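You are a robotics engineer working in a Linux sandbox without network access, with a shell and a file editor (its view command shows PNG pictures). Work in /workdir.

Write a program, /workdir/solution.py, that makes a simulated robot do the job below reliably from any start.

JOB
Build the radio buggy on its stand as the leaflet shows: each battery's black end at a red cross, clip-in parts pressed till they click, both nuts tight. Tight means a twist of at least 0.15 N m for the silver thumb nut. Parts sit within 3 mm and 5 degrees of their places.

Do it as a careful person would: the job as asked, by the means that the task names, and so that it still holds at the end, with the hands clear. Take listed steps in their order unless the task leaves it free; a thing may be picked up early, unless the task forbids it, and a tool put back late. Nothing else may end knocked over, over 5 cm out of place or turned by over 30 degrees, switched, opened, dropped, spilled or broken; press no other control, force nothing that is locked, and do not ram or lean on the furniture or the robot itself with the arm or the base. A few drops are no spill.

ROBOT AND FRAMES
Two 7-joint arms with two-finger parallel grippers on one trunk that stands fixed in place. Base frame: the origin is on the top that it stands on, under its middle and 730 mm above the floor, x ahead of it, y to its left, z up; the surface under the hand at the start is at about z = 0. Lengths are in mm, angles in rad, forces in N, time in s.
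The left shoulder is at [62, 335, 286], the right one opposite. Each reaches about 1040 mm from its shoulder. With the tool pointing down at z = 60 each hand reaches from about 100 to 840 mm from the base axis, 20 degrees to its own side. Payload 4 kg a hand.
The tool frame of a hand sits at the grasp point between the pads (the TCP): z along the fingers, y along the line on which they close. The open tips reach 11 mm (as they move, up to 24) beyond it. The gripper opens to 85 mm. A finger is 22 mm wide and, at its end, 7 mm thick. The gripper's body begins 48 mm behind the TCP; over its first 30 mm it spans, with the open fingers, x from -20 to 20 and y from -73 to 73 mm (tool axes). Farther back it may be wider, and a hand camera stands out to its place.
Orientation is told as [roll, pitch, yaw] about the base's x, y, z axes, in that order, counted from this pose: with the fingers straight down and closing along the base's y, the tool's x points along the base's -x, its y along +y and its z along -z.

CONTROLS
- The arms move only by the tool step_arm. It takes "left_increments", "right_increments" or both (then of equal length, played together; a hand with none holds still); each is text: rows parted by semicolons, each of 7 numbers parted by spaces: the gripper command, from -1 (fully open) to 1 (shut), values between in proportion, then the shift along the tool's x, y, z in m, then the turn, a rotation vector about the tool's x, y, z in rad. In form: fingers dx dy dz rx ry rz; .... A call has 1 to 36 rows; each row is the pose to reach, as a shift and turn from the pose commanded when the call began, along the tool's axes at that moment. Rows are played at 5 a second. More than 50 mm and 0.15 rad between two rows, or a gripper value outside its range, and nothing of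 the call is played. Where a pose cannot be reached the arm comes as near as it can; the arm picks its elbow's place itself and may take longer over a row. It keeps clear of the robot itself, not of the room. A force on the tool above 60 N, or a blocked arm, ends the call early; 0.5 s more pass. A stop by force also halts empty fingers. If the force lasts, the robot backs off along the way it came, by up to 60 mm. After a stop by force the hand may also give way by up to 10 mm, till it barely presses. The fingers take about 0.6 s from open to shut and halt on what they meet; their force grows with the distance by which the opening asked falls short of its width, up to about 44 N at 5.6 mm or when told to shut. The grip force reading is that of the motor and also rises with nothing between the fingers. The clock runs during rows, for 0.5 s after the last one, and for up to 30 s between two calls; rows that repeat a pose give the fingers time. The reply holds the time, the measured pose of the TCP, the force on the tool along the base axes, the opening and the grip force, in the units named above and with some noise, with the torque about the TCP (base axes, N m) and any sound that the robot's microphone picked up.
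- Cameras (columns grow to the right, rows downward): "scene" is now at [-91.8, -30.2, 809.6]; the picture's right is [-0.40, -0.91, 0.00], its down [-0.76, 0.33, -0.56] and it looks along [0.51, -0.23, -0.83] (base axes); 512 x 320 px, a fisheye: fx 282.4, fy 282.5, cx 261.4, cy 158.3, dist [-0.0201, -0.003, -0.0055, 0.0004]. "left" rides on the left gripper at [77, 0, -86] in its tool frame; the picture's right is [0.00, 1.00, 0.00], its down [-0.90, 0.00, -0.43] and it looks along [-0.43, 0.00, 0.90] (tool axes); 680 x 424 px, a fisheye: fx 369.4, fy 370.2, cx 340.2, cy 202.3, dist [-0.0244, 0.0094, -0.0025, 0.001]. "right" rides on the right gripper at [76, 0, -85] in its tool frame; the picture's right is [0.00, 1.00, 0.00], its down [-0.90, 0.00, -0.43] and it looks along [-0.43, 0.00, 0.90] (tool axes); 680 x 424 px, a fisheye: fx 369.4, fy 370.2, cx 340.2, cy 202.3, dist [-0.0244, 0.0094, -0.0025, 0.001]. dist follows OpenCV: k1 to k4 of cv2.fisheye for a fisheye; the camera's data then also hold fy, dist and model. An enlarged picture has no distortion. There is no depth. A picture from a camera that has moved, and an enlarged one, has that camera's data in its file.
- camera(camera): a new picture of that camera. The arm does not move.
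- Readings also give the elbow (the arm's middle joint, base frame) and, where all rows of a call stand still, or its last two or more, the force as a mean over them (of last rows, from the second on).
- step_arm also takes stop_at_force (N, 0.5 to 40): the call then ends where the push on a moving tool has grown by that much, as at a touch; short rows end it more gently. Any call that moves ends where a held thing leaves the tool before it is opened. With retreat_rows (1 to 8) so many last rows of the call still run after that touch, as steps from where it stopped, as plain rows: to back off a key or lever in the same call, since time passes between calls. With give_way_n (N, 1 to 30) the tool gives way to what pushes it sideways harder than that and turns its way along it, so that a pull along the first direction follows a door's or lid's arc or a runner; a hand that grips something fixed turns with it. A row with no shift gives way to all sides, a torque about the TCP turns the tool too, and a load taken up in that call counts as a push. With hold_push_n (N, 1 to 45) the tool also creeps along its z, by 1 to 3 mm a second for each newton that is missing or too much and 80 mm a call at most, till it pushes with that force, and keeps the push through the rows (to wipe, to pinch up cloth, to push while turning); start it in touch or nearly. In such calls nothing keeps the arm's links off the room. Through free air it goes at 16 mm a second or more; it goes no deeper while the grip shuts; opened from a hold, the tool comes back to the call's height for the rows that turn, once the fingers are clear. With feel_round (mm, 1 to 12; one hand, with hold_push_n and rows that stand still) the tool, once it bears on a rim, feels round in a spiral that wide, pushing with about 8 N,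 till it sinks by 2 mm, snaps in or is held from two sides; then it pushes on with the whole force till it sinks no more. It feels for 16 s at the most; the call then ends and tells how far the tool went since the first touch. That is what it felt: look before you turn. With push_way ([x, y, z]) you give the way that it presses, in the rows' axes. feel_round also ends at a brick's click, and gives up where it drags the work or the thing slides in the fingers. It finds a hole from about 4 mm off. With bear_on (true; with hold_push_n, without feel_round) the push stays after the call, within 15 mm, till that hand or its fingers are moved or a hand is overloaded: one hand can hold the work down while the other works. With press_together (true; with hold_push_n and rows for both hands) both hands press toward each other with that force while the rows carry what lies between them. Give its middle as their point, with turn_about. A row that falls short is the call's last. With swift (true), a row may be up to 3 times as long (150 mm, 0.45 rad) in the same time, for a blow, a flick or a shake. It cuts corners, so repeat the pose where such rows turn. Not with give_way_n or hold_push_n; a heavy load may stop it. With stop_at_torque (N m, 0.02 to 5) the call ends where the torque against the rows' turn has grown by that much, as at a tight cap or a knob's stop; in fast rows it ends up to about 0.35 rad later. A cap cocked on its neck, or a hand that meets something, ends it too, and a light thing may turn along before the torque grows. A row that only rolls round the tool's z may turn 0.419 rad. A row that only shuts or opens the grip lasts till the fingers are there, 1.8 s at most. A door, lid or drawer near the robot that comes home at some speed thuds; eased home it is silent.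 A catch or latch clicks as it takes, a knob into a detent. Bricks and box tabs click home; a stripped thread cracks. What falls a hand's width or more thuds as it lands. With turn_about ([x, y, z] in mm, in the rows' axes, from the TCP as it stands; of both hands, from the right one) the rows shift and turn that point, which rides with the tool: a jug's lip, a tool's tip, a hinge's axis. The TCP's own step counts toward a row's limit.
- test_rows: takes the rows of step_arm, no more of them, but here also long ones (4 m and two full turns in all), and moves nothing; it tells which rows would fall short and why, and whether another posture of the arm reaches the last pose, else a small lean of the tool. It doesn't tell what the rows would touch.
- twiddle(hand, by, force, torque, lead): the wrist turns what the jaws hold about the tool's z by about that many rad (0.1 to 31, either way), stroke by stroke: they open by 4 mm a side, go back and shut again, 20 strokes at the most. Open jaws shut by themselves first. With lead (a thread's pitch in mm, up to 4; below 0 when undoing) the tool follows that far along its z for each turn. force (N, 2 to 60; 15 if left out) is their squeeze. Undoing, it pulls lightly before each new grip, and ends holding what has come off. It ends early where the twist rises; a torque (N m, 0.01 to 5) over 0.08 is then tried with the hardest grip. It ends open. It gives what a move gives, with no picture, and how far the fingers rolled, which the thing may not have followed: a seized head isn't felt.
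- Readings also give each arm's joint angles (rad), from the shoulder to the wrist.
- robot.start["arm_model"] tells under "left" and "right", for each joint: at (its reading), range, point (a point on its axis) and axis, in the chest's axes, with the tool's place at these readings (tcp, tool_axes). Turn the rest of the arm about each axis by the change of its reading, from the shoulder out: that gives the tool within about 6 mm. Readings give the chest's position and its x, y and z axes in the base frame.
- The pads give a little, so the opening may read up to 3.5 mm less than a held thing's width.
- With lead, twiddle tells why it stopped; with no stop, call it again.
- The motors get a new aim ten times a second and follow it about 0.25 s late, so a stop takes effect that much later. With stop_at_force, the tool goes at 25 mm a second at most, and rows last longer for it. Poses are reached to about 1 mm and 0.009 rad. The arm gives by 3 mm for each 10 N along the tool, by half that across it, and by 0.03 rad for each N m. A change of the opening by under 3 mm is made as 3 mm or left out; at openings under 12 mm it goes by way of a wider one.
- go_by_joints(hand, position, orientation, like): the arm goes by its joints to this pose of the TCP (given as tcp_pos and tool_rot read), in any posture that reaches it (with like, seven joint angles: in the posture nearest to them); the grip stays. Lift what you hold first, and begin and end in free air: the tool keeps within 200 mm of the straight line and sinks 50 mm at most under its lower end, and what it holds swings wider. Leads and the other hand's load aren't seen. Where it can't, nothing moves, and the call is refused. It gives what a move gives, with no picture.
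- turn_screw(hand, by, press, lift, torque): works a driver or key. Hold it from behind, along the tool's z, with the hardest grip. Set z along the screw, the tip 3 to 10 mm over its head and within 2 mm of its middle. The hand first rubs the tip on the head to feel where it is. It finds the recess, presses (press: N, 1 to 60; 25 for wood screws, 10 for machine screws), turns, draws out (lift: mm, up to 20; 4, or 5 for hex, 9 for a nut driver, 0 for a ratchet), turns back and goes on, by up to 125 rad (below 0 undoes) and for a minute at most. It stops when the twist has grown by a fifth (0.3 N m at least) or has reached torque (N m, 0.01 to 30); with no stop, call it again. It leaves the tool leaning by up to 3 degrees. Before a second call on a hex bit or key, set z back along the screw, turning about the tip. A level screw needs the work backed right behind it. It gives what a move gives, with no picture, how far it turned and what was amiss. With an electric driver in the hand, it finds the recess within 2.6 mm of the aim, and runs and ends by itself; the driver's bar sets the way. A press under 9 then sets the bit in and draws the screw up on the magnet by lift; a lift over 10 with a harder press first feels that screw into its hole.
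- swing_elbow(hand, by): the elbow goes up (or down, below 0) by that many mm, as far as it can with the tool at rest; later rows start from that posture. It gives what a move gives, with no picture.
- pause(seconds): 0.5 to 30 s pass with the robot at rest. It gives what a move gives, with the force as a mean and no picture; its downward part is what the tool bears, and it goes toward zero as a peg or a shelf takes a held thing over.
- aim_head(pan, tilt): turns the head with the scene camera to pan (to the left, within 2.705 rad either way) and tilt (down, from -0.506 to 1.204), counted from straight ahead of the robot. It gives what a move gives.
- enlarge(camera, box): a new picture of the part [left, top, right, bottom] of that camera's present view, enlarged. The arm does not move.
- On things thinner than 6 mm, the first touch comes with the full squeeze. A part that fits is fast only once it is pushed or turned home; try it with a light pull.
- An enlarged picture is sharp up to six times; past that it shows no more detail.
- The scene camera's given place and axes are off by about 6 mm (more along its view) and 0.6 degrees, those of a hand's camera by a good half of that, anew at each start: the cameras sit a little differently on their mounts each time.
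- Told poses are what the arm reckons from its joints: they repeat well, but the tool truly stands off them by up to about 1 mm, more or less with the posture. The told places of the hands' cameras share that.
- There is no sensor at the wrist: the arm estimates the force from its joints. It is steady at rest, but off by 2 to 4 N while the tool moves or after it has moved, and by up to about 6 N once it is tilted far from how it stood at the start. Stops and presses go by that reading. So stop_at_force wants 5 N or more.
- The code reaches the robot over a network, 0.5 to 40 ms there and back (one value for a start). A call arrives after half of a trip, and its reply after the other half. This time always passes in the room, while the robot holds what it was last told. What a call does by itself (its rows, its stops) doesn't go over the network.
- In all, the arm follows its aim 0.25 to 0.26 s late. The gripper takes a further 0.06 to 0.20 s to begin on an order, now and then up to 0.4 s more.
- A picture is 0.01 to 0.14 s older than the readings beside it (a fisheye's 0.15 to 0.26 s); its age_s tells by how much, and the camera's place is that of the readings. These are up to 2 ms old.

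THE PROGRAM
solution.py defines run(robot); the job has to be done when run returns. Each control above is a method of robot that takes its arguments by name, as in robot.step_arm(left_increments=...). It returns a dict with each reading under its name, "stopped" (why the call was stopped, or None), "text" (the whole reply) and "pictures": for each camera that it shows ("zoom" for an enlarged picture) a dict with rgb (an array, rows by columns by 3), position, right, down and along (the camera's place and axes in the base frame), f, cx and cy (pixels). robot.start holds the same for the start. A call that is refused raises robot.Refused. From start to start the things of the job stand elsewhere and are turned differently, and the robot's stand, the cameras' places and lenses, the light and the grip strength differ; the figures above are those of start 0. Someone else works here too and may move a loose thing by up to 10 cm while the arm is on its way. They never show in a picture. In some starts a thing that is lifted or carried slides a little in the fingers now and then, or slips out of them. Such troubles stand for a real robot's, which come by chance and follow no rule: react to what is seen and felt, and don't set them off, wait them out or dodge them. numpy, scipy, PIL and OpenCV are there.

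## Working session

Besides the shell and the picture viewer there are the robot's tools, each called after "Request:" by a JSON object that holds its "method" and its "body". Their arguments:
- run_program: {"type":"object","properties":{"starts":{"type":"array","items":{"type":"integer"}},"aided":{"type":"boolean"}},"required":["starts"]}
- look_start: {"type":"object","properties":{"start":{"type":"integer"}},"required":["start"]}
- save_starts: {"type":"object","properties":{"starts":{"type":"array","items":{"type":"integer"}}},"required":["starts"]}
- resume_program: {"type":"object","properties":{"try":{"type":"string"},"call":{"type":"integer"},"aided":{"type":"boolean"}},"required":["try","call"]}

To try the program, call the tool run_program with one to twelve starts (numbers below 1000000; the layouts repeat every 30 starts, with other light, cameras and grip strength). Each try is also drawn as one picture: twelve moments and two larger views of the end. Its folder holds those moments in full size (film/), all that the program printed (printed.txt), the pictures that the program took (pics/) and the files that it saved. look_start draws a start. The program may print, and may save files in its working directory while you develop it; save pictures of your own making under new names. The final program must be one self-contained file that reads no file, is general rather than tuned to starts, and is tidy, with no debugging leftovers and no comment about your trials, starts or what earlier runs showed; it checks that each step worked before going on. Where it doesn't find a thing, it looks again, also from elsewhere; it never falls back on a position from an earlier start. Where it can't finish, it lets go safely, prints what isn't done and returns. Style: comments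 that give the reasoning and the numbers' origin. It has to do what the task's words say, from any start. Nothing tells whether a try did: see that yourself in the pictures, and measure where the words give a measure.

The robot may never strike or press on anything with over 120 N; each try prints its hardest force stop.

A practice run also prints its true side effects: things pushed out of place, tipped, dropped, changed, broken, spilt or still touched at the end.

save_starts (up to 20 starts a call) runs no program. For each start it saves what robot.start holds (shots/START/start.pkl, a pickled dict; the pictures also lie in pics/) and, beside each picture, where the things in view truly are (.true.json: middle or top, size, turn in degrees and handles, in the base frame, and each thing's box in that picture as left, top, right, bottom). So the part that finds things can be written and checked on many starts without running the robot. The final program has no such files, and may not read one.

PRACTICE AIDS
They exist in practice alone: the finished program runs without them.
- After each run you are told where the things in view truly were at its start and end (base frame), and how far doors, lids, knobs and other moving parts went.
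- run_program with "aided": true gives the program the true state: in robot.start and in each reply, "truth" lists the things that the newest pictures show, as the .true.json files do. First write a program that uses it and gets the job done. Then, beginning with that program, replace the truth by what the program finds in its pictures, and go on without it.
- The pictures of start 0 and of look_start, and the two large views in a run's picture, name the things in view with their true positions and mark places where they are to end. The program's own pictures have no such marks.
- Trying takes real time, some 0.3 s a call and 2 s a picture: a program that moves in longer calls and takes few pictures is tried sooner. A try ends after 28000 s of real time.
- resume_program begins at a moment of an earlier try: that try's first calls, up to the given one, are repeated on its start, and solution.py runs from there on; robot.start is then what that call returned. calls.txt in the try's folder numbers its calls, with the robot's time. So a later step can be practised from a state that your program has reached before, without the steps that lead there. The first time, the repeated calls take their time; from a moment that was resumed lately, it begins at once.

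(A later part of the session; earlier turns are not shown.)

```bash
cd /workdir && cat src/e_room.py
```

```text
# ---------------------------------------------------------------- keeping clear of things

class Room:
    """Everything that is known to stand about."""

    def __init__(self, hands):
        self.hands = hands
        self.chassis = None
        self.racks, self.parts = [], []
        # Tall things, of which the whole arm has to keep clear: at first only the head's pole, which leans back.
        pole = [lathe(2, [(0, 54), (30, 54)], 'robot', sides=12), box((-45, 62), (-30, 30), (0, 150), 'robot'),
                prism(1, [(35, 130), (-45, 130), (-215, 640), (-140, 640)], (-28, 28), 'robot')]
        self.furniture = [Thing(Solid(pole), np.eye(4))]
        foot = Solid([lathe(2, [(0, 50), (240, 50)], 'robot', sides=12), lathe(2, [(200, 50), (240, 70), (340, 70)], 'robot', sides=12)])
        self.feet = [Thing(foot, shift(*hand.chain.shoulder[:2], 0)) for hand in hands]
        self.table = None       # its near right and far left corners

    @property
    def things(self):
        """The low things on the table."""
        return [thing for thing in (self.chassis, *self.racks, *self.parts) if thing is not None]

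    def level(self, point):
        """The height of what a part lies on whose middle is over this point: a rack's board, the chassis or the table."""
        if self.chassis.clearance(np.array([[*point[:2], DECK - 2]]))[0] < 0:
            return DECK + 6
        return 10 if any(rack.clearance(np.array([[*point[:2], 5]]))[0] < 0 for rack in self.racks) else 0

    def skin_near(self, point, but=None):
        """Surface points of the low things that a hand working at this point could touch."""
        near = [carry(thing.pose, thing.solid.skin(2)) for thing in self.things
                if thing is not but and np.linalg.norm(thing.middle - point) < 190 + thing.solid.radius]
        points = np.vstack([np.empty((0, 3)), *near])
        return points[np.linalg.norm(points - point, axis=1) < 220].astype(np.float32)

    def screens(self, eye):
        """What may stand between an eye and the table: the furniture and the robot."""
        things = [*self.furniture, *self.feet]
        for hand in self.hands:
            own = np.linalg.norm(carry(hand.pose, hand.camera[:3, 3]) - eye) < 20
            balls = hand.balls(hand.joints)[1][0][:, None] + ARM_RADII[:, None, None] * BALL
            links = [(np.vstack([balls[a], balls[b]]), 'robot') for a, b in ((0, 7), (8, 14), (14, 16))]
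            things += [Thing((jaws if own else gripper)(round(hand.gap)), hand.pose), Thing(Solid(links), np.eye(4))]
        return things

    def spare(self, hand, joints, gap, load=None, low=True):
        """For each posture, how far arm, hand and load stay from all else; with low false, only from tall things.

        load: a part and the tool's pose in that part's frame.
        """
        tools, balls = hand.balls(joints)
        skin = gripper(gap).skin(14)
        if load:
            skin = np.vstack([skin, carry(inv(load[1]), load[0].solid.skin(8))])
        skin = skin @ tools[:, :3, :3].transpose(0, 2, 1) + tools[:, None, :3, 3]
        least = np.minimum(skin[..., 2].min(1) if low else np.inf, (balls[..., 2] - ARM_RADII).min(1))
        small = [thing for thing in self.things if not load or thing is not load[0]] if low else []
        lowest, highest = skin.min((0, 1)), skin.max((0, 1))
        for thing in (*self.furniture, *self.feet, *small):
            corners = thing.outline(60)
            if (corners.min(0) < highest).all() and (corners.max(0) > lowest).all():
                least = np.minimum(least, thing.clearance(skin.reshape(-1, 3)).reshape(len(tools), -1).min(1))
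        for thing in (*self.furniture, self.feet[1 - self.hands.index(hand)]):
            least = np.minimum(least, (thing.clearance(balls.reshape(-1, 3), 120).reshape(len(tools), -1) - ARM_RADII).min(1))
        # The other arm counts as balls too, with two more for its hand.
        other = self.hands[1 - self.hands.index(hand)]
        (tool,), (its_balls,) = other.balls(other.resting)
        its_balls = np.vstack([its_balls, carry(tool, [(0, 0, -50), (30, 0, -115)])])
        its_radii = np.r_[ARM_RADII, 85, 80]
        for points, radii in ((balls, ARM_RADII), (skin[:, ::4], 8)):
            gaps = (cdist(points.reshape(-1, 3), its_balls) - its_radii).min(1).reshape(len(tools), -1) - radii
            least = np.minimum(least, gaps.min(1))
        return least

    def posture(self, hand, poses, gap, load=None, low=False, margin=12, like=None, care=1.0):
        """Joint angles for the first of some nearby poses, all of which can be reached; and a cost for awkwardness."""
        found = []
        for swivel, flipped in itertools.product((0, 0.35, -0.35, 0.7, -0.7), (False, True)):
            joints = list(itertools.takewhile(lambda q: q is not None, (hand.chain.posture(p, swivel, flipped, care) for p in poses)))
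            if len(joints) == len(poses) and np.ptp(joints, axis=0).max() < 0.9:
                cost = 0.7 * abs(swivel) + 0.5 * max(0, abs(joints[0][4]) - 1.3) + 2 * max(0, 0.45 - abs(joints[0][5]))
                found.append((cost + (0 if like is None else np.abs(joints[0] - like).max()), np.array(joints)))
        best = None, np.inf
        for cost, joints in sorted(found, key=lambda item: item[0]):
            if cost < best[1]:
                spare = self.spare(hand, joints, gap, load, low).min()
                cost += max(0, 25 - spare) / 15
                if spare > margin and cost < best[1]:
                    best = joints[0], cost
        return best

    def route(self, hand, goal, load=None):
        """Postures to pass on the way to the goal, as low as is clear: a part that slips then has not far to fall."""
        start, gap = hand.joints, round(hand.gap)
        # Where either end is itself in a tight spot, the way need only be no tighter.
        margin = min(11, self.spare(hand, np.array([start, goal]), gap, load).min() - 1.5)
        known = {}

        def clear(a, b):
            key = a.tobytes(), b.tobytes()
            if key not in known:
                count = 2 + int(np.abs(b - a) @ (60, 60, 40, 50, 25, 30, 12))      # steps of 12 mm or less
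                known[key] = all(self.spare(hand, chunk, gap, load).min() >= margin
                                 for chunk in np.array_split(np.linspace(a, b, count), 1 + count // 20))
            return known[key]

        def reach(like, pose, move):
            return self.posture(hand, [shift(move) @ pose], gap, load, low=True, margin=margin, like=like, care=0.3)[0]

        def ways():
            yield [goal]
            first, last, middle = hand.chain.forward([start, goal, (start + goal) / 2])[0]
            middle[:3, 3] = (first[:3, 3] + last[:3, 3]) / 2
            top = max(first[2, 3], last[2, 3])
            for rise in (0, 25, 55, 95, 150, 220):
                up, over, down = (reach(like, pose, Z * (top + rise - pose[2, 3]))
                                  for like, pose in ((start, first), ((start + goal) / 2, middle), (goal, last)))
                yield from ([up, goal], [down, goal], [up, down, goal], [up, over, down, goal])
            ends = (start, first), (goal, last)
            # Walls and the leaflet are got round by way of the open middle of the table.
            for height, (x, y) in itertools.product((150, 280), itertools.product((330, 230, 420), (0, 200, -200))):
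                up, down = (reach(like, pose, Z * max(0, height - 60 - pose[2, 3])) for like, pose in ends)
                a, b = (reach(like, pose, (x, y, height) - pose[:3, 3]) for like, pose in ends)
                yield from ([a, b, goal], [up, a, b, down, goal], [up, a, b, goal], [a, b, down, goal])
            yield grown()

        def grown():
            """Two trees of clear moves that grow from both ends, towards random postures, until they meet."""
            dice, trees = np.random.default_rng(0), ([[start]], [[goal]])
            for k in range(1500):
                aim = np.clip(start + dice.random() * (goal - start) + dice.normal(0, 0.6, 7), *(0.93 * hand.chain.limit.T))
                tips = []
                for tree in trees[::1 if k % 2 else -1]:
                    path = min(tree, key=lambda path: np.linalg.norm(path[-1] - aim))
                    far = np.linalg.norm(aim - path[-1])
                    step = aim if tips and clear(path[-1], aim) else path[-1] + (aim - path[-1]) * min(1, 0.35 / far)
                    if not clear(path[-1], step):
                        break
                    tree.append(path + [step])
                    if step is aim:
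                        return straightened(trees[0][-1] + trees[1][-1][-2::-1])
                    aim = step
                    tips.append(step)
            return [None]

        def straightened(path):
            furthest = next(k for k in range(len(path) - 1, 0, -1) if k == 1 or clear(path[0], path[k]))
            return [path[furthest]] + (straightened(path[furthest:]) if furthest < len(path) - 1 else [])

        for way in ways():
            if all(q is not None for q in way) and all(clear(a, b) for a, b in zip([start, *way], way)):
                return way
        raise Trouble(f'the {hand.name} arm has no clear way')

    def travel(self, hand, goal, load=None):
        for joints in self.route(hand, goal, load):
            if np.abs(joints - hand.joints).max() > 0.02:
                hand.go(joints)

    def parking(self, hand):
        """A posture out of the other arm's way: drawn in, on its own side, and as far out as the walls allow."""
        side = np.sign(hand.chain.shoulder[1])
        for y in (480, 420, 360, 300, 260):
            pose = shift(340, side * y, 270) @ turn(Z * side * 2.4) @ TOOL_DOWN
            joints = hand.chain.posture(pose)
            if self.spare(hand, joints, FULL_GAP).min() > 25:
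                break
        return joints

    def make_way(self, hand):
        """Parks the other arm."""
        other = self.hands[1 - self.hands.index(hand)]
        if np.abs(other.joints - other.resting).max() > 0.1:
            self.travel(other, other.resting)


# ---------------------------------------------------------------- choosing a grip

BACK_OFF = 55       # the hand stops this far before a part to look at it
LET_GO = 4          # how much the jaws open to let go; they do not make changes under 3 mm
STEEPEST = 1.15     # leaning further than this, the wrist's housings come down on the table


def lean(pose):
    return np.arccos(np.clip(-pose[2, 2], -1, 1))


@functools.cache
def grips(kind):
    """Ways to hold a kind of part: the hold, the tool's pose with the tips at the patch's near edge, and the patch seen from there."""
    out = []
    for hold in kind.holds:
        patch, closing = hold.patch(kind.solid), np.eye(3)[hold.axis]
        ahead = -Z if hold.axis != 2 else -X
        spins = kind.round_about is not None and abs(kind.round_about @ closing) > 0.9
        for roll, sign in itertools.product(STEPS[:1] if spins else STEPS, BOTH):
            along = turn(closing * roll)[:3, :3] @ ahead
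            pose = frame(np.cross(sign * closing, along), sign * closing, along, patch.mean(0))
            pose = pose @ shift(Z * (carry(inv(pose), patch)[:, 2].min() - 0.5 - tip_reach(hold.width)))
            out.append((hold, pose, carry(inv(pose), patch)[:, ::2] - (0, tip_reach(hold.width))))
    return out


def free_depth(tool, points, gaps, margin, table=True):
    """How far the hand can come forward from this pose without touching the points or the table."""
    local, least = carry(inv(tool), points).astype(np.float32), np.inf
    for gap in gaps:
        solid = gripper(min(FULL_GAP, gap))
        least = min(least, solid.advance(local, margin))
        if table:
            least = min(least, (carry(tool, solid.corners)[:, 2].min() - 1.5) / -tool[2, 2])
    return least


class Plan:
    """Which hand takes a part how, and the pose in which it lets go of it."""

    def __init__(self, cost, hand, hold, grip, start, goal, opening):
        self.cost, self.hand, self.hold, self.opening = cost, hand, hold, opening
        self.grip, self.start, self.goal = grip, start, goal     # the tool in the part's frame; the part's two poses


def plan_move(room, part, starts, goals, hands, now=None):
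    """The best plan that takes the part, without a change of grip, from one of the starts to one of the goals; or None.

    now: the joint angles of a hand that already stands before the part and had better stay there.
    """
    kind, ways = part.kind, grips(part.kind)
    ends = [pose @ twin for pose in (*starts, *goals) for twin in kind.twins]
    first_goal = len(starts) * len(kind.twins)

    @functools.cache
    def skin(point):
        return room.skin_near(np.array(point), but=part)

    @functools.cache
    def own_depth(g, side):
        hold, pose, patch = ways[g]
        under = patch[np.abs(patch[:, 0] - side) < 10.5, 1]
        free = free_depth(pose @ shift(side * X), kind.solid.skin(2), (hold.width + 1.5, hold.width + 14), 0.4, table=False)
        return min(free, under.max() + 1.5, under.min() + 26)

    @functools.cache
    def depth_at(g, side, k, opening):
        hold, pose, _ = ways[g]
        points = skin(tuple(carry(ends[k], kind.solid.middle).round(-1)))
        # A part is found to a millimetre, but is put down more exactly.
        return free_depth(ends[k] @ pose @ shift(side * X), points, (hold.gap, hold.width + opening), 1.5 if k < first_goal else 0.8)

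    def covered(g, side, depth):
        hold, _, patch = ways[g]
        return ((np.abs(patch[:, 0] - side) < 10.5) & (patch[:, 1] < depth)).sum() / hold.enough

    @functools.cache
    def arm_at(hand, g, side, k):
        hold, pose, _ = ways[g]
        tool = ends[k] @ pose @ shift(side, 0, own_depth(g, side) if covered(g, side, np.inf) else 0)
        poses = [tool @ shift(-BACK_OFF * Z), tool, shift(40 * Z) @ tool]
        return room.posture(hand, poses, min(FULL_GAP, round(hold.width) + 14))

    # Upright hands and grips near the part's middle come first: they are the surest.
    options = []
    for g, (hold, pose, patch) in enumerate(ways):
        upright = [(k, lean(end @ pose)) for k, end in enumerate(ends) if lean(end @ pose) < STEEPEST]
        pairs = [(a, b, 0.8 * first ** 2 + 1.6 * second ** 2)
                 for (a, first), (b, second) in itertools.product(upright, upright) if a < first_goal <= b]
        centre = carry(inv(pose), kind.solid.middle)[0]
        for side in range(2 * int(patch[:, 0].min() / 2) - 8, int(patch[:, 0].max()) + 9, 2) if pairs else ():
            if covered(g, side, np.inf) > 0.55 and abs(side - centre) < 45:
                options += [(cost + abs(side - centre) / 30, g, side, a, b) for a, b, cost in pairs]
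    best = None
    for base, g, side, a, b in sorted(options):
        if best and base >= best.cost - 0.25:
            break
        hold, pose, _ = ways[g]
        depth = own_depth(g, side)
        if covered(g, side, depth) < 0.55 or covered(g, side, min(depth, depth_at(g, side, b, LET_GO))) < 0.55:
            continue
        for opening, crowded in ((14, 0), (7, 0.5)):
            deepest = min(depth, depth_at(g, side, b, LET_GO), depth_at(g, side, a, opening))
            share = covered(g, side, deepest)
            cost = base + crowded + 4 * max(0, 1 - share)
            if share < 0.55 or (best and cost >= best.cost):
                continue
            if covered(g, side, deepest - 1.5) > 1.1:
                deepest -= 1.5
            for hand in hands:
                (taking, first), (leaving, second) = (arm_at(hand, g, 8 * round(side / 8), k) for k in (a, b))
                if taking is None or leaving is None:
                    continue
                total = cost + first + second + 0.04 * np.abs(leaving - taking).max()
                if now is not None:
                    total += 0.3 * np.abs(taking - now).max()
                if not best or total < best.cost:
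                    best = Plan(total, hand, hold, pose @ shift(side, 0, deepest), ends[a], ends[b], opening)
    return best


def free_spots(room, part):
    """Places on the open table where the part can be put down for a new grip, the handiest first."""
    middle = room.chassis.middle
    spots = np.array(list(itertools.product(range(180, 481, 20), middle[1] + np.arange(-340, 341, 20), [5])))
    others = [thing for thing in (*room.things, *room.furniture) if thing is not part]
    spare = np.min([thing.clearance(spots) for thing in others], axis=0) - part.solid.radius
    cost = np.linalg.norm(spots - middle, axis=1) / 150 + np.abs(spots[:, 1]) / 400 - np.minimum(spare, 70) / 30
    chosen = []
    for k in np.argsort(cost):
        if spare[k] > 20 and all(np.linalg.norm(spots[k, :2] - spot[:2]) > 110 for spot in chosen):
            chosen.append(spots[k] * (1, 1, 0))
    return chosen[:4]


def plan_stopover(room, part, goal):
    """The first move for a part that no single grip brings to its goal: onto the open table, turned more handily."""
    kind, hands, fallback = part.kind, room.hands, None
    down = -part.pose[2, :3]
    for spot, rest in itertools.product(free_spots(room, part), kind.rests):
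        stops = [shift(spot) @ turn(Z * yaw) @ rest for yaw in STEPS]
        there = plan_move(room, part, [part.pose], stops, hands)
        if there is None:
            continue
        # If two moves will not do either, laying it on another face at least leads on.
        if fallback is None and all(down @ (twin[:3, :3].T @ -rest[2, :3]) < 0.9 for twin in kind.twins):
            fallback = there
        for _ in range(4):
            onward = plan_move(room, part, stops, [goal], hands)
            if onward is None:
                break
            there = plan_move(room, part, [part.pose], [onward.start], hands)
            if there is not None:
                return there
            stops = [stop for stop in stops if all(apart(stop @ twin, onward.start)[1] > 0.3 for twin in kind.twins)]
    return fallback
```

```bash
cd /workdir && cat src/f_find.py src/g_work.py
```

```text
# ---------------------------------------------------------------- finding things

def tones(log):
    """Brightness and two measures of hue, from log colours."""
    return np.stack([log.mean(-1), log[..., 0] - log[..., 1], log[..., 1] - log[..., 2]], -1)


TONES = tones(LOG_COLOURS).astype(np.float32)
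TABLE, MAT = PAINTS.index('table'), PAINTS.index('mat')

# Gloss and shade change the strength of a hue far more than its kind; neutral paints take on some of the table's.
HUES = unit(TONES[:, 1:] + 0.15 * TONES[TABLE, 1:]).astype(np.float32)
SPREADS = (np.array([0.08, 0.04]) + np.linalg.norm(TONES[:, 1:], axis=1)[:, None] * (0.17, 0.05)).astype(np.float32)
SPREADS[[TABLE, MAT]] = 0.075, 0.05


def likeness(tone, paint):
    """From 0 to 1, how much each tone looks like the paint (one for all, or one each)."""
    bright, a, b = np.moveaxis(tone - TONES[paint], -1, 0)
    (c, s), (along, across) = HUES[paint].T, SPREADS[paint].T
    hue = ((a * c + b * s) / along) ** 2 + ((a * s - b * c) / across) ** 2
    # Shadows darken more than highlights brighten, and brightness alone rules nothing out.
    shade = (bright / np.where(SHINY[paint] | (bright < 0), 0.65, 0.45)) ** 2
    return np.exp(-0.5 * (hue + np.minimum(shade, 5))).astype(np.float32)


def odds(likely, unlikely):
    """From -1 to 1, how much better one likeness is than another."""
    return np.log((likely + 0.05) / (unlikely + 0.05)) / 3


class TopView:
    """Pictures from one place, laid out in square cells on the table's plane."""

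    def __init__(self, views, low, high, step):
        self.views, self.eye, self.low, self.step = views, views[0].pose[:3, 3], np.array(low[:2], float), step
        self.points = np.stack(np.meshgrid(*(np.arange(a, b, step) for a, b in zip(low[:2], high)), [0], indexing='ij'), -1)[:, :, 0]
        rgb, inside = np.ones(self.points.shape, np.float32), np.zeros(self.points.shape[:2])
        for view in views:
            pixels = view.pixels(self.points)
            depth = np.minimum(pixels, view.size - 1 - pixels).min(-1)
            better = depth > inside
            rgb[better], inside[better] = np.exp(sample(view.log, pixels)[better]) - 6, depth[better]
        self.seen = inside > 0
        # The table is the white card: the commonest colour that is yellowish under any of the room's lights.
        tone = tones(np.log(rgb[self.seen] + 6))
        wooden = rgb[self.seen][(tone[:, 2] > 0.12) & (np.abs(tone[:, 1] - 0.08) < 0.18)]
        if len(wooden) > 500:
            grey = wooden.mean(1, keepdims=True)
            rgb *= (COLOURS['table'] / np.median(wooden / grey, axis=0) / np.percentile(grey, 60)).astype(np.float32)
        self.tone = tones(np.log(rgb + 6))
        self.bare = np.maximum(likeness(self.tone, TABLE), likeness(self.tone, MAT))
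        self.ground, self.likeness = self.bare.copy(), functools.cache(lambda paint: likeness(self.tone, paint))

    def mask(self, room):
        """Leaves out what robot and furniture hide and what is off the table, with a few millimetres to spare."""
        coarse, screens = self.points[2::5, 2::5], room.screens(self.eye)
        hidden = np.any([thing.cast(self.eye, coarse.reshape(-1, 3) - self.eye)[0] < 1 for thing in screens], axis=0)
        hidden = cv2.dilate(hidden.reshape(coarse.shape[:2]).astype(np.uint8), np.ones((3, 3)))
        self.seen &= cv2.resize(hidden, self.seen.shape[::-1]) == 0
        for view in self.views:
            view.cover = screens
        if room.table is not None:
            self.seen &= ((self.points[..., :2] > room.table[0] + 6) & (self.points[..., :2] < room.table[1] - 6)).all(-1)

    def cells(self, points):
        """The cells in line with the points and the eye."""
        spread = self.eye[2] / np.maximum(self.eye[2] - points[..., 2:], 0.2 * self.eye[2])
        return np.round((self.eye[:2] + (points[..., :2] - self.eye[:2]) * spread - self.low) / self.step).astype(int)

    def lifted(self, point, z):
        """The point of the same line of sight at another height."""
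        return self.eye + (point - self.eye) * (self.eye[2] - z) / (self.eye[2] - point[2])

    def stencil(self, thing):
        """The thing drawn in cells: its first cell, and from there on its paint in each, or -1."""
        spacing = round(0.6 * self.step, 1)
        points = carry(thing.pose, thing.solid.skin(spacing))
        order = np.argsort(points[:, 2])        # along a line of sight, the highest point is the nearest
        cells = self.cells(points[order])
        first = cells.min(0)
        paints = np.full(cells.max(0) - first + 1, -1, np.int8)
        paints[tuple((cells - first).T)] = thing.solid.skin_paints(spacing)[order]
        return first, paints

    def covered(self, thing):
        """The seen cells that the thing covers, its paint in each, and what share of it they are."""
        first, paints = self.stencil(thing)
        cells = np.argwhere(paints >= 0) + first
        paints = paints[paints >= 0]
        shown = self.shows_cells(cells)
        return tuple(cells[shown].T), paints[shown], shown.mean()

    def shows_cells(self, cells):
        within = ((cells >= 0) & (cells < self.seen.shape)).all(-1)
        return within & self.seen[tuple((cells * within[..., None]).T)]

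    def explain(self, thing):
        """Makes a known thing part of the background, so that nothing else is seen in it."""
        cells, paints, _ = self.covered(thing)
        for paint in np.unique(paints):
            area = np.zeros(self.seen.shape, np.uint8)
            area[cells] = paints == paint
            area = cv2.dilate(area, np.ones((5, 5))) > 0
            self.ground[area] = np.maximum(self.ground[area], self.likeness(paint)[area])

    def judge(self, thing):
        cells, paints, share = self.covered(thing)
        score = odds(likeness(self.tone[cells], paints), self.ground[cells]).sum()
        clear = odds(0.6, likeness(TONES[paints], TABLE)).clip(0).sum()
        first, paints = self.stencil(thing)
        area = np.pad(paints >= 0, 4).astype(np.uint8)
        ring = np.argwhere(cv2.dilate(area, np.ones((7, 7))) > cv2.dilate(area, np.ones((3, 3)))) + first - 4
        strange = self.ground[tuple(ring[self.shows_cells(ring)].T)] < 0.08
        return (score - 0.5 * strange.sum()) * self.step ** 2, score / (clear + 1), share, strange.sum() / (len(strange) + 1)

    def evidence(self, paint, first, shape):
        """For a block of cells, how much each speaks for the paint; nothing where it is not seen."""
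        out = np.zeros(shape, np.float32)
        low, high = np.clip([first, first + shape], 0, self.seen.shape)
        block = np.s_[low[0]:high[0], low[1]:high[1]]
        if (high > low).all():
            a, b = low - first, high - first
            out[a[0]:b[0], a[1]:b[1]] = odds(self.likeness(paint)[block], self.ground[block]) * self.seen[block]
        return out

    def spots(self, solid, least):
        """The middles of unexplained patches in the solid's colours, of at least this area, the largest first."""
        whole = np.zeros(2, int), self.seen.shape
        best = np.max([self.evidence(paint, *whole) for paint in set(solid.paints)], axis=0)
        reach = int(0.8 * solid.radius / self.step)
        area = cv2.boxFilter(cv2.medianBlur(best.clip(0), 3), -1, (2 * reach + 1,) * 2, normalize=False, borderType=cv2.BORDER_CONSTANT)
        area = cv2.GaussianBlur(area, (0, 0), reach / 3) * self.step ** 2
        peaks = (area >= cv2.dilate(area, np.ones((reach + 1,) * 2))) & (area > least)
        return self.points[peaks][np.argsort(-area[peaks])][:10]

    def slid(self, solid, pose, reach):
        """The best place for the solid within reach of the pose, at that height and turn; with its score."""
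        first, paints = self.stencil(Thing(solid, pose))
        border = int(reach / self.step) + 1
        scores = sum(cv2.matchTemplate(self.evidence(paint, first - border, np.add(paints.shape, 2 * border)),
                                       (paints == paint).astype(np.float32), cv2.TM_CCORR) for paint in np.unique(paints[paints >= 0]))
        move = (np.array(np.unravel_index(scores.argmax(), scores.shape)) - border) * self.step
        return scores.max(), shift(*move * (1 - carry(pose, solid.middle)[2] / self.eye[2]), 0) @ pose

    def match(self, solid, lyings, spot, level=0, keep=1):
        """The likeliest few poses for the solid near the spot, lying on a surface of this height."""
        found = []
        for lying in lyings:
            middle = carry(lying, solid.middle)
            at = self.lifted(spot, level + middle[2]) - middle
            found.append(self.slid(solid, shift(at) @ lying, 0.6 * solid.radius + 6))
        found.sort(key=lambda item: -item[0])
        chosen = []
        for _, pose in found[:4 * keep]:
            if len(chosen) < keep and all(apart(pose, other)[1] > 0.4 for other in chosen):
                middle = shift(carry(pose, solid.middle))
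                turns = (middle @ turn(Z * yaw) @ inv(middle) @ pose for yaw in ((0, -0.05, 0.05, -0.1, 0.1) if len(lyings) > 1 else (0,)))
                chosen.append(max((self.slid(solid, near, 4 * self.step) for near in turns), key=lambda item: item[0])[1])
        return chosen

    def best_view(self, thing):
        def inside(view):
            pixel = view.pixels(thing.middle)
            return np.minimum(pixel, view.size - pixel).min()
        return max(self.views, key=inside)


def find_room(room, views):
    """Finds table, walls, leaflet, chassis and racks in the head's pictures; tells whether it found the chassis."""
    top = TopView(views, (-300, -900), (900, 900), 3)
    top.mask(room)
    bare = top.points[cv2.morphologyEx((top.bare * top.seen > 0.5).astype(np.uint8), cv2.MORPH_OPEN, np.ones((9, 9))) > 0, :2]
    room.table = bare.min(0), bare.max(0)
    top.mask(room)

    def best(top, solid, yaws, height):
        lyings = [shift(height * Z) @ turn(Z * yaw) for yaw in yaws]
        spots = top.spots(solid, 1500)[:4]
        found = [Thing(solid, pose) for spot in spots for pose in top.match(solid, lyings, spot, keep=2)]
        found = [(fit([top.best_view(thing)], thing, [], (5, 5, 0.05, 0.0005, 0.0005, 0.03), (2 * top.step, top.step, 1.5)), thing)
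                 for thing in found if top.judge(thing)[1] > 0.3]
        if DBG: print([(round(s, 2), np.round(top.judge(t), 2).tolist()) for s, t in found])
        return max(found, key=lambda item: item[0] * top.judge(item[1])[0], default=(0, None))[1]

    # The leaflet faces the robot. Its pictures must not be taken for parts, so it comes first.
    coarse = TopView(views, *room.table, 8)
    coarse.mask(room)
    leaflet = best(coarse, LEAFLET, np.arange(-0.8, 0.81, 0.2), 0)
    if leaflet is not None:
        room.furniture.append(leaflet)
        top.mask(room)
    room.chassis = best(top, CHASSIS, STEPS, DECK)
    if room.chassis is None:
        return False
    top.explain(room.chassis)
    for solid in (BATTERY_RACK, AERIAL_RACK):
        rack = best(top, solid, STEPS, 0)
        if rack is not None:
            room.racks.append(rack)
            top.explain(rack)
    # The table stands in a corner. To the right of the work a window sill juts 65 mm out of the back wall.
    (_, right), (back, left) = room.table
    room.furniture += [Thing(Solid([box(*spans, 'robot')]), np.eye(4)) for spans in (
        ((-400, 1000), (left, left + 300), (0, 1200)), ((back, back + 300), (-1200, 1200), (0, 1200)),
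        ((back - 65, back + 300), (-1200, room.chassis.middle[1] - 200), (165, 275)))]
    return True


def find_parts(top, room, wanted, guesses=()):
    """Parts of the wanted kinds in the view. The clearest match is taken first, and nothing else is seen in its place."""
    wanted, matches, found = list(wanted), [], []
    for kind in set(wanted):
        for spot in top.spots(kind.solid, 100):
            level = room.level(top.lifted(spot, 15))
            matches += [Part(kind, pose) for pose in top.match(kind.solid, kind.lyings, spot, level, keep=2)]
    matches = [part for part in matches if top.judge(part)[1] > 0.2] + list(guesses)
    for part in matches:
        part.support = fit([top.best_view(part)], part, [room.chassis, *room.racks], lying_doubt(part, 2, 0.05), (3, 1.5))
    while matches:
        judged = [(*top.judge(part), part) for part in matches if part.kind in wanted]
        judged = [(score * part.support, part) for score, quality, share, strange, part in judged if (quality > 0.25 or part in guesses) and share > 0.2 and strange < 0.5]
        if not judged:
            break
        best = max(judged, key=lambda item: item[0])[1]
        best.info = *top.judge(best), best.support
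        matches = [part for _, part in judged if part is not best]
        wanted.remove(best.kind)
        top.explain(best)
        found.append(best)
    return found


# ---------------------------------------------------------------- the work

class Step:
    """A part's place in the chassis' frame.

    entry: the height over that place from which it has to be well in line. let_go: the height at which the
    fingers leave it, where there is no room for them further down. top: where to press it, in its own frame.
    """

    def __init__(self, kind, place, entry, let_go=0, top=None, push=()):
        self.kind, self.place, self.entry, self.let_go, self.top, self.push = kind, shift(place), entry, let_go, top, push


P = (8, 14, 20, 28)
LEAFLET_STEPS = [
    Step(MOTOR, (-66, -6.5, 13), 4, push=P),
    Step(REAR_AXLE, (AXLES[0], 0, 13), 10),
    Step(COVER, (-76, 0, 0), 25, top=(0, 0, 29), push=P),
    Step(FRONT_AXLE, (AXLES[1], 0, 13), 9),
    Step(CLAMP, (AXLES[1], 0, 0), 6, top=(0, 0, 23), push=P),
    *(Step(BATTERY, (-8, y, 7), 12, let_go=3.5 if y else 9.5, top=(0, 0, 7)) for y in BAYS),
    Step(BUMPER, (110, 0, 0), 11, top=(0, 0, 14), push=P),
    Step(RECEIVER, (38, 0, 0), 5, top=(0, 0, 17), push=P),
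    Step(BODY, (0, 0, 32), 16, push=P[:2]),
    *(Step(NUT, (x, 0, 34.5), 14) for x in POSTS),
    Step(AERIAL, (-76, 13, 35.6), 9, push=P),
    Step(WING, (-110.4, 0, 0), 35, top=(0, 0, 59.7), push=P),
]


def lying_doubt(part, shift_, turn_):
    """How a part that lies on a level surface may be off."""
    spins = part.kind.round_about is not None and abs(part.pose[2, :3] @ part.kind.round_about) > 0.9
    return shift_, shift_, 0.3, 0.004, 0.004, 0.001 if spins else turn_


class Builder:
    def __init__(self, robot):
        self.session = Session(robot)
        self.hands = [Hand(self.session, name) for name in ('left', 'right')]
        self.room = Room(self.hands)

    # ------------------------------------------------------------ cameras

    def park(self):
        for hand in self.hands:
            joints = self.room.parking(hand)
            self.room.travel(hand, joints)
            hand.resting = joints

    def calibrate(self, hand):
        """Finds how the hand's camera truly sits, and the chassis with it, by looking at that from several sides."""
        room, chassis, shots = self.room, self.room.chassis, []
        room.make_way(hand)
        side = np.sign(hand.chain.shoulder[1])
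        for bearing, tilt, distance in ((0, 0.45, 230), (-1.5, 0.6, 200), (-3.0, 0.45, 170), (-2.3, 0.2, 240), (1.2, 0.45, 200),
                                        (-0.8, 0.5, 180), (2.3, 0.45, 220)):
            pose = hand.pose_to_see(chassis.pose[:3, 3], side * bearing, tilt, distance)
            joints, _ = room.posture(hand, [pose], FULL_GAP, low=True, like=hand.joints)
            if joints is None or len(shots) == 4:
                continue
            room.travel(hand, joints)
            view = hand.look(chassis.outline())
            seen = Thing(CHASSIS, chassis.pose)
            support = fit([view], seen, room.things[1:], (8, 8, 8, 0.02, 0.02, 0.03), (10, 5, 2.5, 1.2, 0.6))
            note('calibrate', hand.name, support, seen.pose[:3, 3], view=view, things=[seen])
            if support > 0.5:
                shots.append((view.told, inv(view.pose) @ seen.pose))
                hand.mount.offset, chassis.pose = solve_mount(shots, chassis.pose)
        note('mount', hand.mount.offset[:3, 3], np.degrees(rotvec(hand.mount.offset)), chassis.pose[:3, 3], np.degrees(rotvec(chassis.pose)))
        if len(shots) < 3:
            raise Trouble('the chassis cannot be made out')

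    # ------------------------------------------------------------ taking

    def plan(self, part, goal, now=None):
        """The next move that brings the part to its goal, and whether it is the last."""
        room = self.room
        plan = now and plan_move(room, part, [part.pose], [goal], [now], now.joints)
        plan = plan or plan_move(room, part, [part.pose], [goal], self.hands)
        if plan is not None:
            return plan, True
        plan = plan_stopover(room, part, goal)
        if plan is None:
            raise Trouble(f'there is no way to grip the {part.kind.name}')
        return plan, False

    def approach(self, part, plan):
        """Brings the hand before the part and looks at it; tells whether the plan still holds."""
        room, hand = self.room, plan.hand
        room.make_way(hand)
        part.pose = plan.start
        gap = min(FULL_GAP, plan.hold.width + plan.opening)
        tool = part.pose @ plan.grip
        joints, _ = room.posture(hand, [tool @ shift(-BACK_OFF * Z), tool, shift(40 * Z) @ tool], round(gap), margin=6, care=0.3)
        if joints is None:
            raise Trouble('out of reach')
        hand.set_gap(gap)
        room.travel(hand, joints)
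        self.look_round(hand, part)
        distance, angle = apart(part.pose @ plan.grip, tool)
        tool = part.pose @ plan.grip
        room_left = free_depth(tool, room.skin_near(tool[:3, 3], but=part), (round(plan.hold.gap), round(gap)), 0.7)
        note('approach', distance, angle, room_left)
        return distance < 20 and angle < 0.2 and room_left > -0.5

    def grasp(self, part, plan):
        hand = plan.hand
        tool = part.pose @ plan.grip
        hand.slide(tool @ shift(-28 * Z))
        if hand.feel(tool, 12, speed=25):
            hand.slide(tool @ shift(-BACK_OFF * Z))
            raise Trouble('the fingers met something')
        hand.set_gap(0)
        note('grasp', hand.gap, plan.hold.width, (inv(tool) @ hand.pose)[:3, 3], hand.read('ft_force'))
        if not plan.hold.gap - 4 < hand.gap < plan.hold.width + 1.5:
            raise Trouble(f'the fingers missed the {part.kind.name}')
        plan.grip = inv(part.pose) @ hand.pose
        hand.slide(shift(40 * Z) @ hand.pose)
        self.check_grip(part, plan, [hand.look(carry(hand.pose @ inv(plan.grip), part.solid.corners))])

    def check_grip(self, part, plan, views):
        """Measures how the part sits in the fingers."""
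        hand = plan.hand
        if hand.gap < plan.hold.gap - 4:
            raise Trouble(f'the {part.kind.name} has slipped out')
        held = Thing(part.solid, hand.pose @ inv(plan.grip))
        if plan.hold.squash:
            held.solid = Solid(moved(np.diag(1 + np.eye(4)[plan.hold.axis] * (hand.gap / plan.hold.width - 1)), part.solid.pieces))
        spins = part.kind.round_about is not None and abs(part.kind.round_about[plan.hold.axis]) > 0.9
        support = fit(views, held, [t for t in self.room.things if t is not part], (1.0, 0.4, 1.0, 0.01, 0.001 if spins else 0.05, 0.01), axes=hand.pose)
        part.pose = held.pose
        change = inv(hand.pose) @ part.pose @ plan.grip
        note('in hand', support, carry(change, carry(inv(plan.grip), part.solid.middle)) - carry(inv(plan.grip), part.solid.middle),
             np.degrees(rotvec(change)), view=views[0], things=[held])
        plan.grip = inv(part.pose) @ hand.pose

    # ------------------------------------------------------------ putting

    def carry_over(self, part, plan, height):
        hand, load = plan.hand, (part, plan.grip)
        tool = plan.goal @ plan.grip
        joints, _ = self.room.posture(hand, [shift(height * Z) @ tool, tool], round(hand.gap), load, margin=6, care=0.3)
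        if joints is None:
            raise Trouble('out of reach')
        self.room.travel(hand, joints, load)

    def let_go(self, part, plan):
        hand = plan.hand
        part.pose = hand.pose @ inv(plan.grip)
        hand.set_gap(plan.hold.width + LET_GO)
        hand.slide(hand.pose @ shift(-BACK_OFF * Z), speed=80)

    def put_down(self, part, plan):
        hand = plan.hand
        self.carry_over(part, plan, 25)
        self.check_grip(part, plan, [hand.look(carry(hand.pose @ inv(plan.grip), part.solid.corners))])
        hand.slide(shift(5 * Z) @ plan.goal @ plan.grip)
        hand.feel(shift(-0.3 * Z) @ plan.goal @ plan.grip, 6)
        self.let_go(part, plan)
        part.pose = plan.goal

    def line_up(self, part, plan, step):
        """Holds the part just over its place; returns the tool's pose that seats it.

        Part and chassis are measured in one picture, so the errors of arm and camera drop out.
        """
        room, hand = self.room, plan.hand
        place = shift(-step.let_go * Z) @ inv(room.chassis.pose) @ plan.goal
        seen = Thing(CHASSIS, room.chassis.pose)
        for height in (8, 5, 5):
            hand.slide(shift((step.entry + height) * Z) @ seen.pose @ place @ plan.grip)
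            part.pose = hand.pose @ inv(plan.grip)
            views = [hand.look(np.vstack([part.outline(5), Thing(part.solid, seen.pose @ place).outline(25)]))]
            self.check_grip(part, plan, views)
            seen.pose = room.chassis.pose
            support = fit(views, seen, room.things[1:], (1.5, 1.5, 0.7, 0.002, 0.002, 0.004))
            goal = seen.pose @ place
            off = part.pose[:3, 3] - goal[:3, 3]
            note('line up', support, (inv(room.chassis.pose) @ seen.pose)[:3, 3], off, np.degrees(rotvec(part.pose @ inv(goal))), view=views[0], things=[seen, part])
            if np.linalg.norm(off[:2]) < 2.5 and apart(part.pose, goal)[1] < 0.012 + 0.3 / part.solid.radius:
                break
        # Small turns are not followed well, so the rest of the way is a pure shift.
        return frame(*hand.aim[:3, :3].T, hand.pose[:3, 3] - off)

    def put_in(self, part, plan, step):
        hand = plan.hand
        self.carry_over(part, plan, step.entry + 22 - step.let_go)
        tool = self.line_up(part, plan, step)
        hand.slide(shift((step.entry + 2) * Z) @ tool)
        hand.feel(shift((step.let_go - 1.5) * Z) @ tool, 8)
        note('down', hand.pose[:3, 3] - tool[:3, 3], hand.read('ft_force'), hand.read('wrist_torque'))
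        if step.push:
            for f in step.push:
                hand.play([hand.aim] * 6, hold_push_n=f, push_way=(-hand.pose[2, :3]).tolist())
                note('pushed', f, hand.pose[:3, 3] - tool[:3, 3], hand.read('ft_force'))
            hand.play([shift(0.25 * f * Z) @ hand.aim] * 2)
            note('eased', hand.pose[:3, 3] - tool[:3, 3], hand.read('ft_force'))
        return tool

    def press(self, part, top, force, like):
        """Presses on the part with shut fingers; returns the replies."""
        room, point = self.room, carry(part.pose, top)
        skin, found = room.skin_near(point, but=part), []
        for hand, yaw in itertools.product(self.hands, STEPS[::2] + np.arctan2(part.pose[1, 0], part.pose[0, 0])):
            tool = shift(point + tip_reach(0) * Z) @ turn(Z * yaw) @ TOOL_DOWN
            free = free_depth(tool, skin, [0], 1.0)
            if free > 0.5:
                joints, cost = room.posture(hand, [shift(25 * Z) @ tool, tool], 0, like=hand.joints)
                found.append((cost + (hand is not like) * 5 - min(free, 5) / 3, len(found), hand, joints, tool))
        _, _, hand, joints, tool = min(found)
        room.make_way(hand)
        hand.set_gap(0)
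        room.travel(hand, joints)
        hand.feel(shift(-3 * Z) @ tool, 6, speed=25)
        note('touch', hand.pose[:3, 3] - tool[:3, 3], hand.read('ft_force'))
        for f in force:
            hand.play([hand.aim] * 6, hold_push_n=f)
            note('pressed', f, hand.pose[:3, 3] - tool[:3, 3], hand.read('ft_force'))
        hand.slide(shift(45 * Z) @ tool)
        return hand

    def bring(self, part, step):
        """Takes the part, by way of the table if need be, and sets it into its place; it is still held."""
        goal = shift(step.let_go * Z) @ self.room.chassis.pose @ step.place
        before = None
        for _ in range(8):
            plan, last = self.plan(part, goal, before)
            note('plan', part.kind.name, plan.hand.name, plan.cost, last, lean(plan.start @ plan.grip), lean(plan.goal @ plan.grip))
            before = plan.hand
            if not self.approach(part, plan):
                continue
            self.grasp(part, plan)
            if last:
                return plan, self.put_in(part, plan, step)
            self.put_down(part, plan)
            before = None
        raise Trouble(f'the {part.kind.name} cannot be brought to its place')
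```

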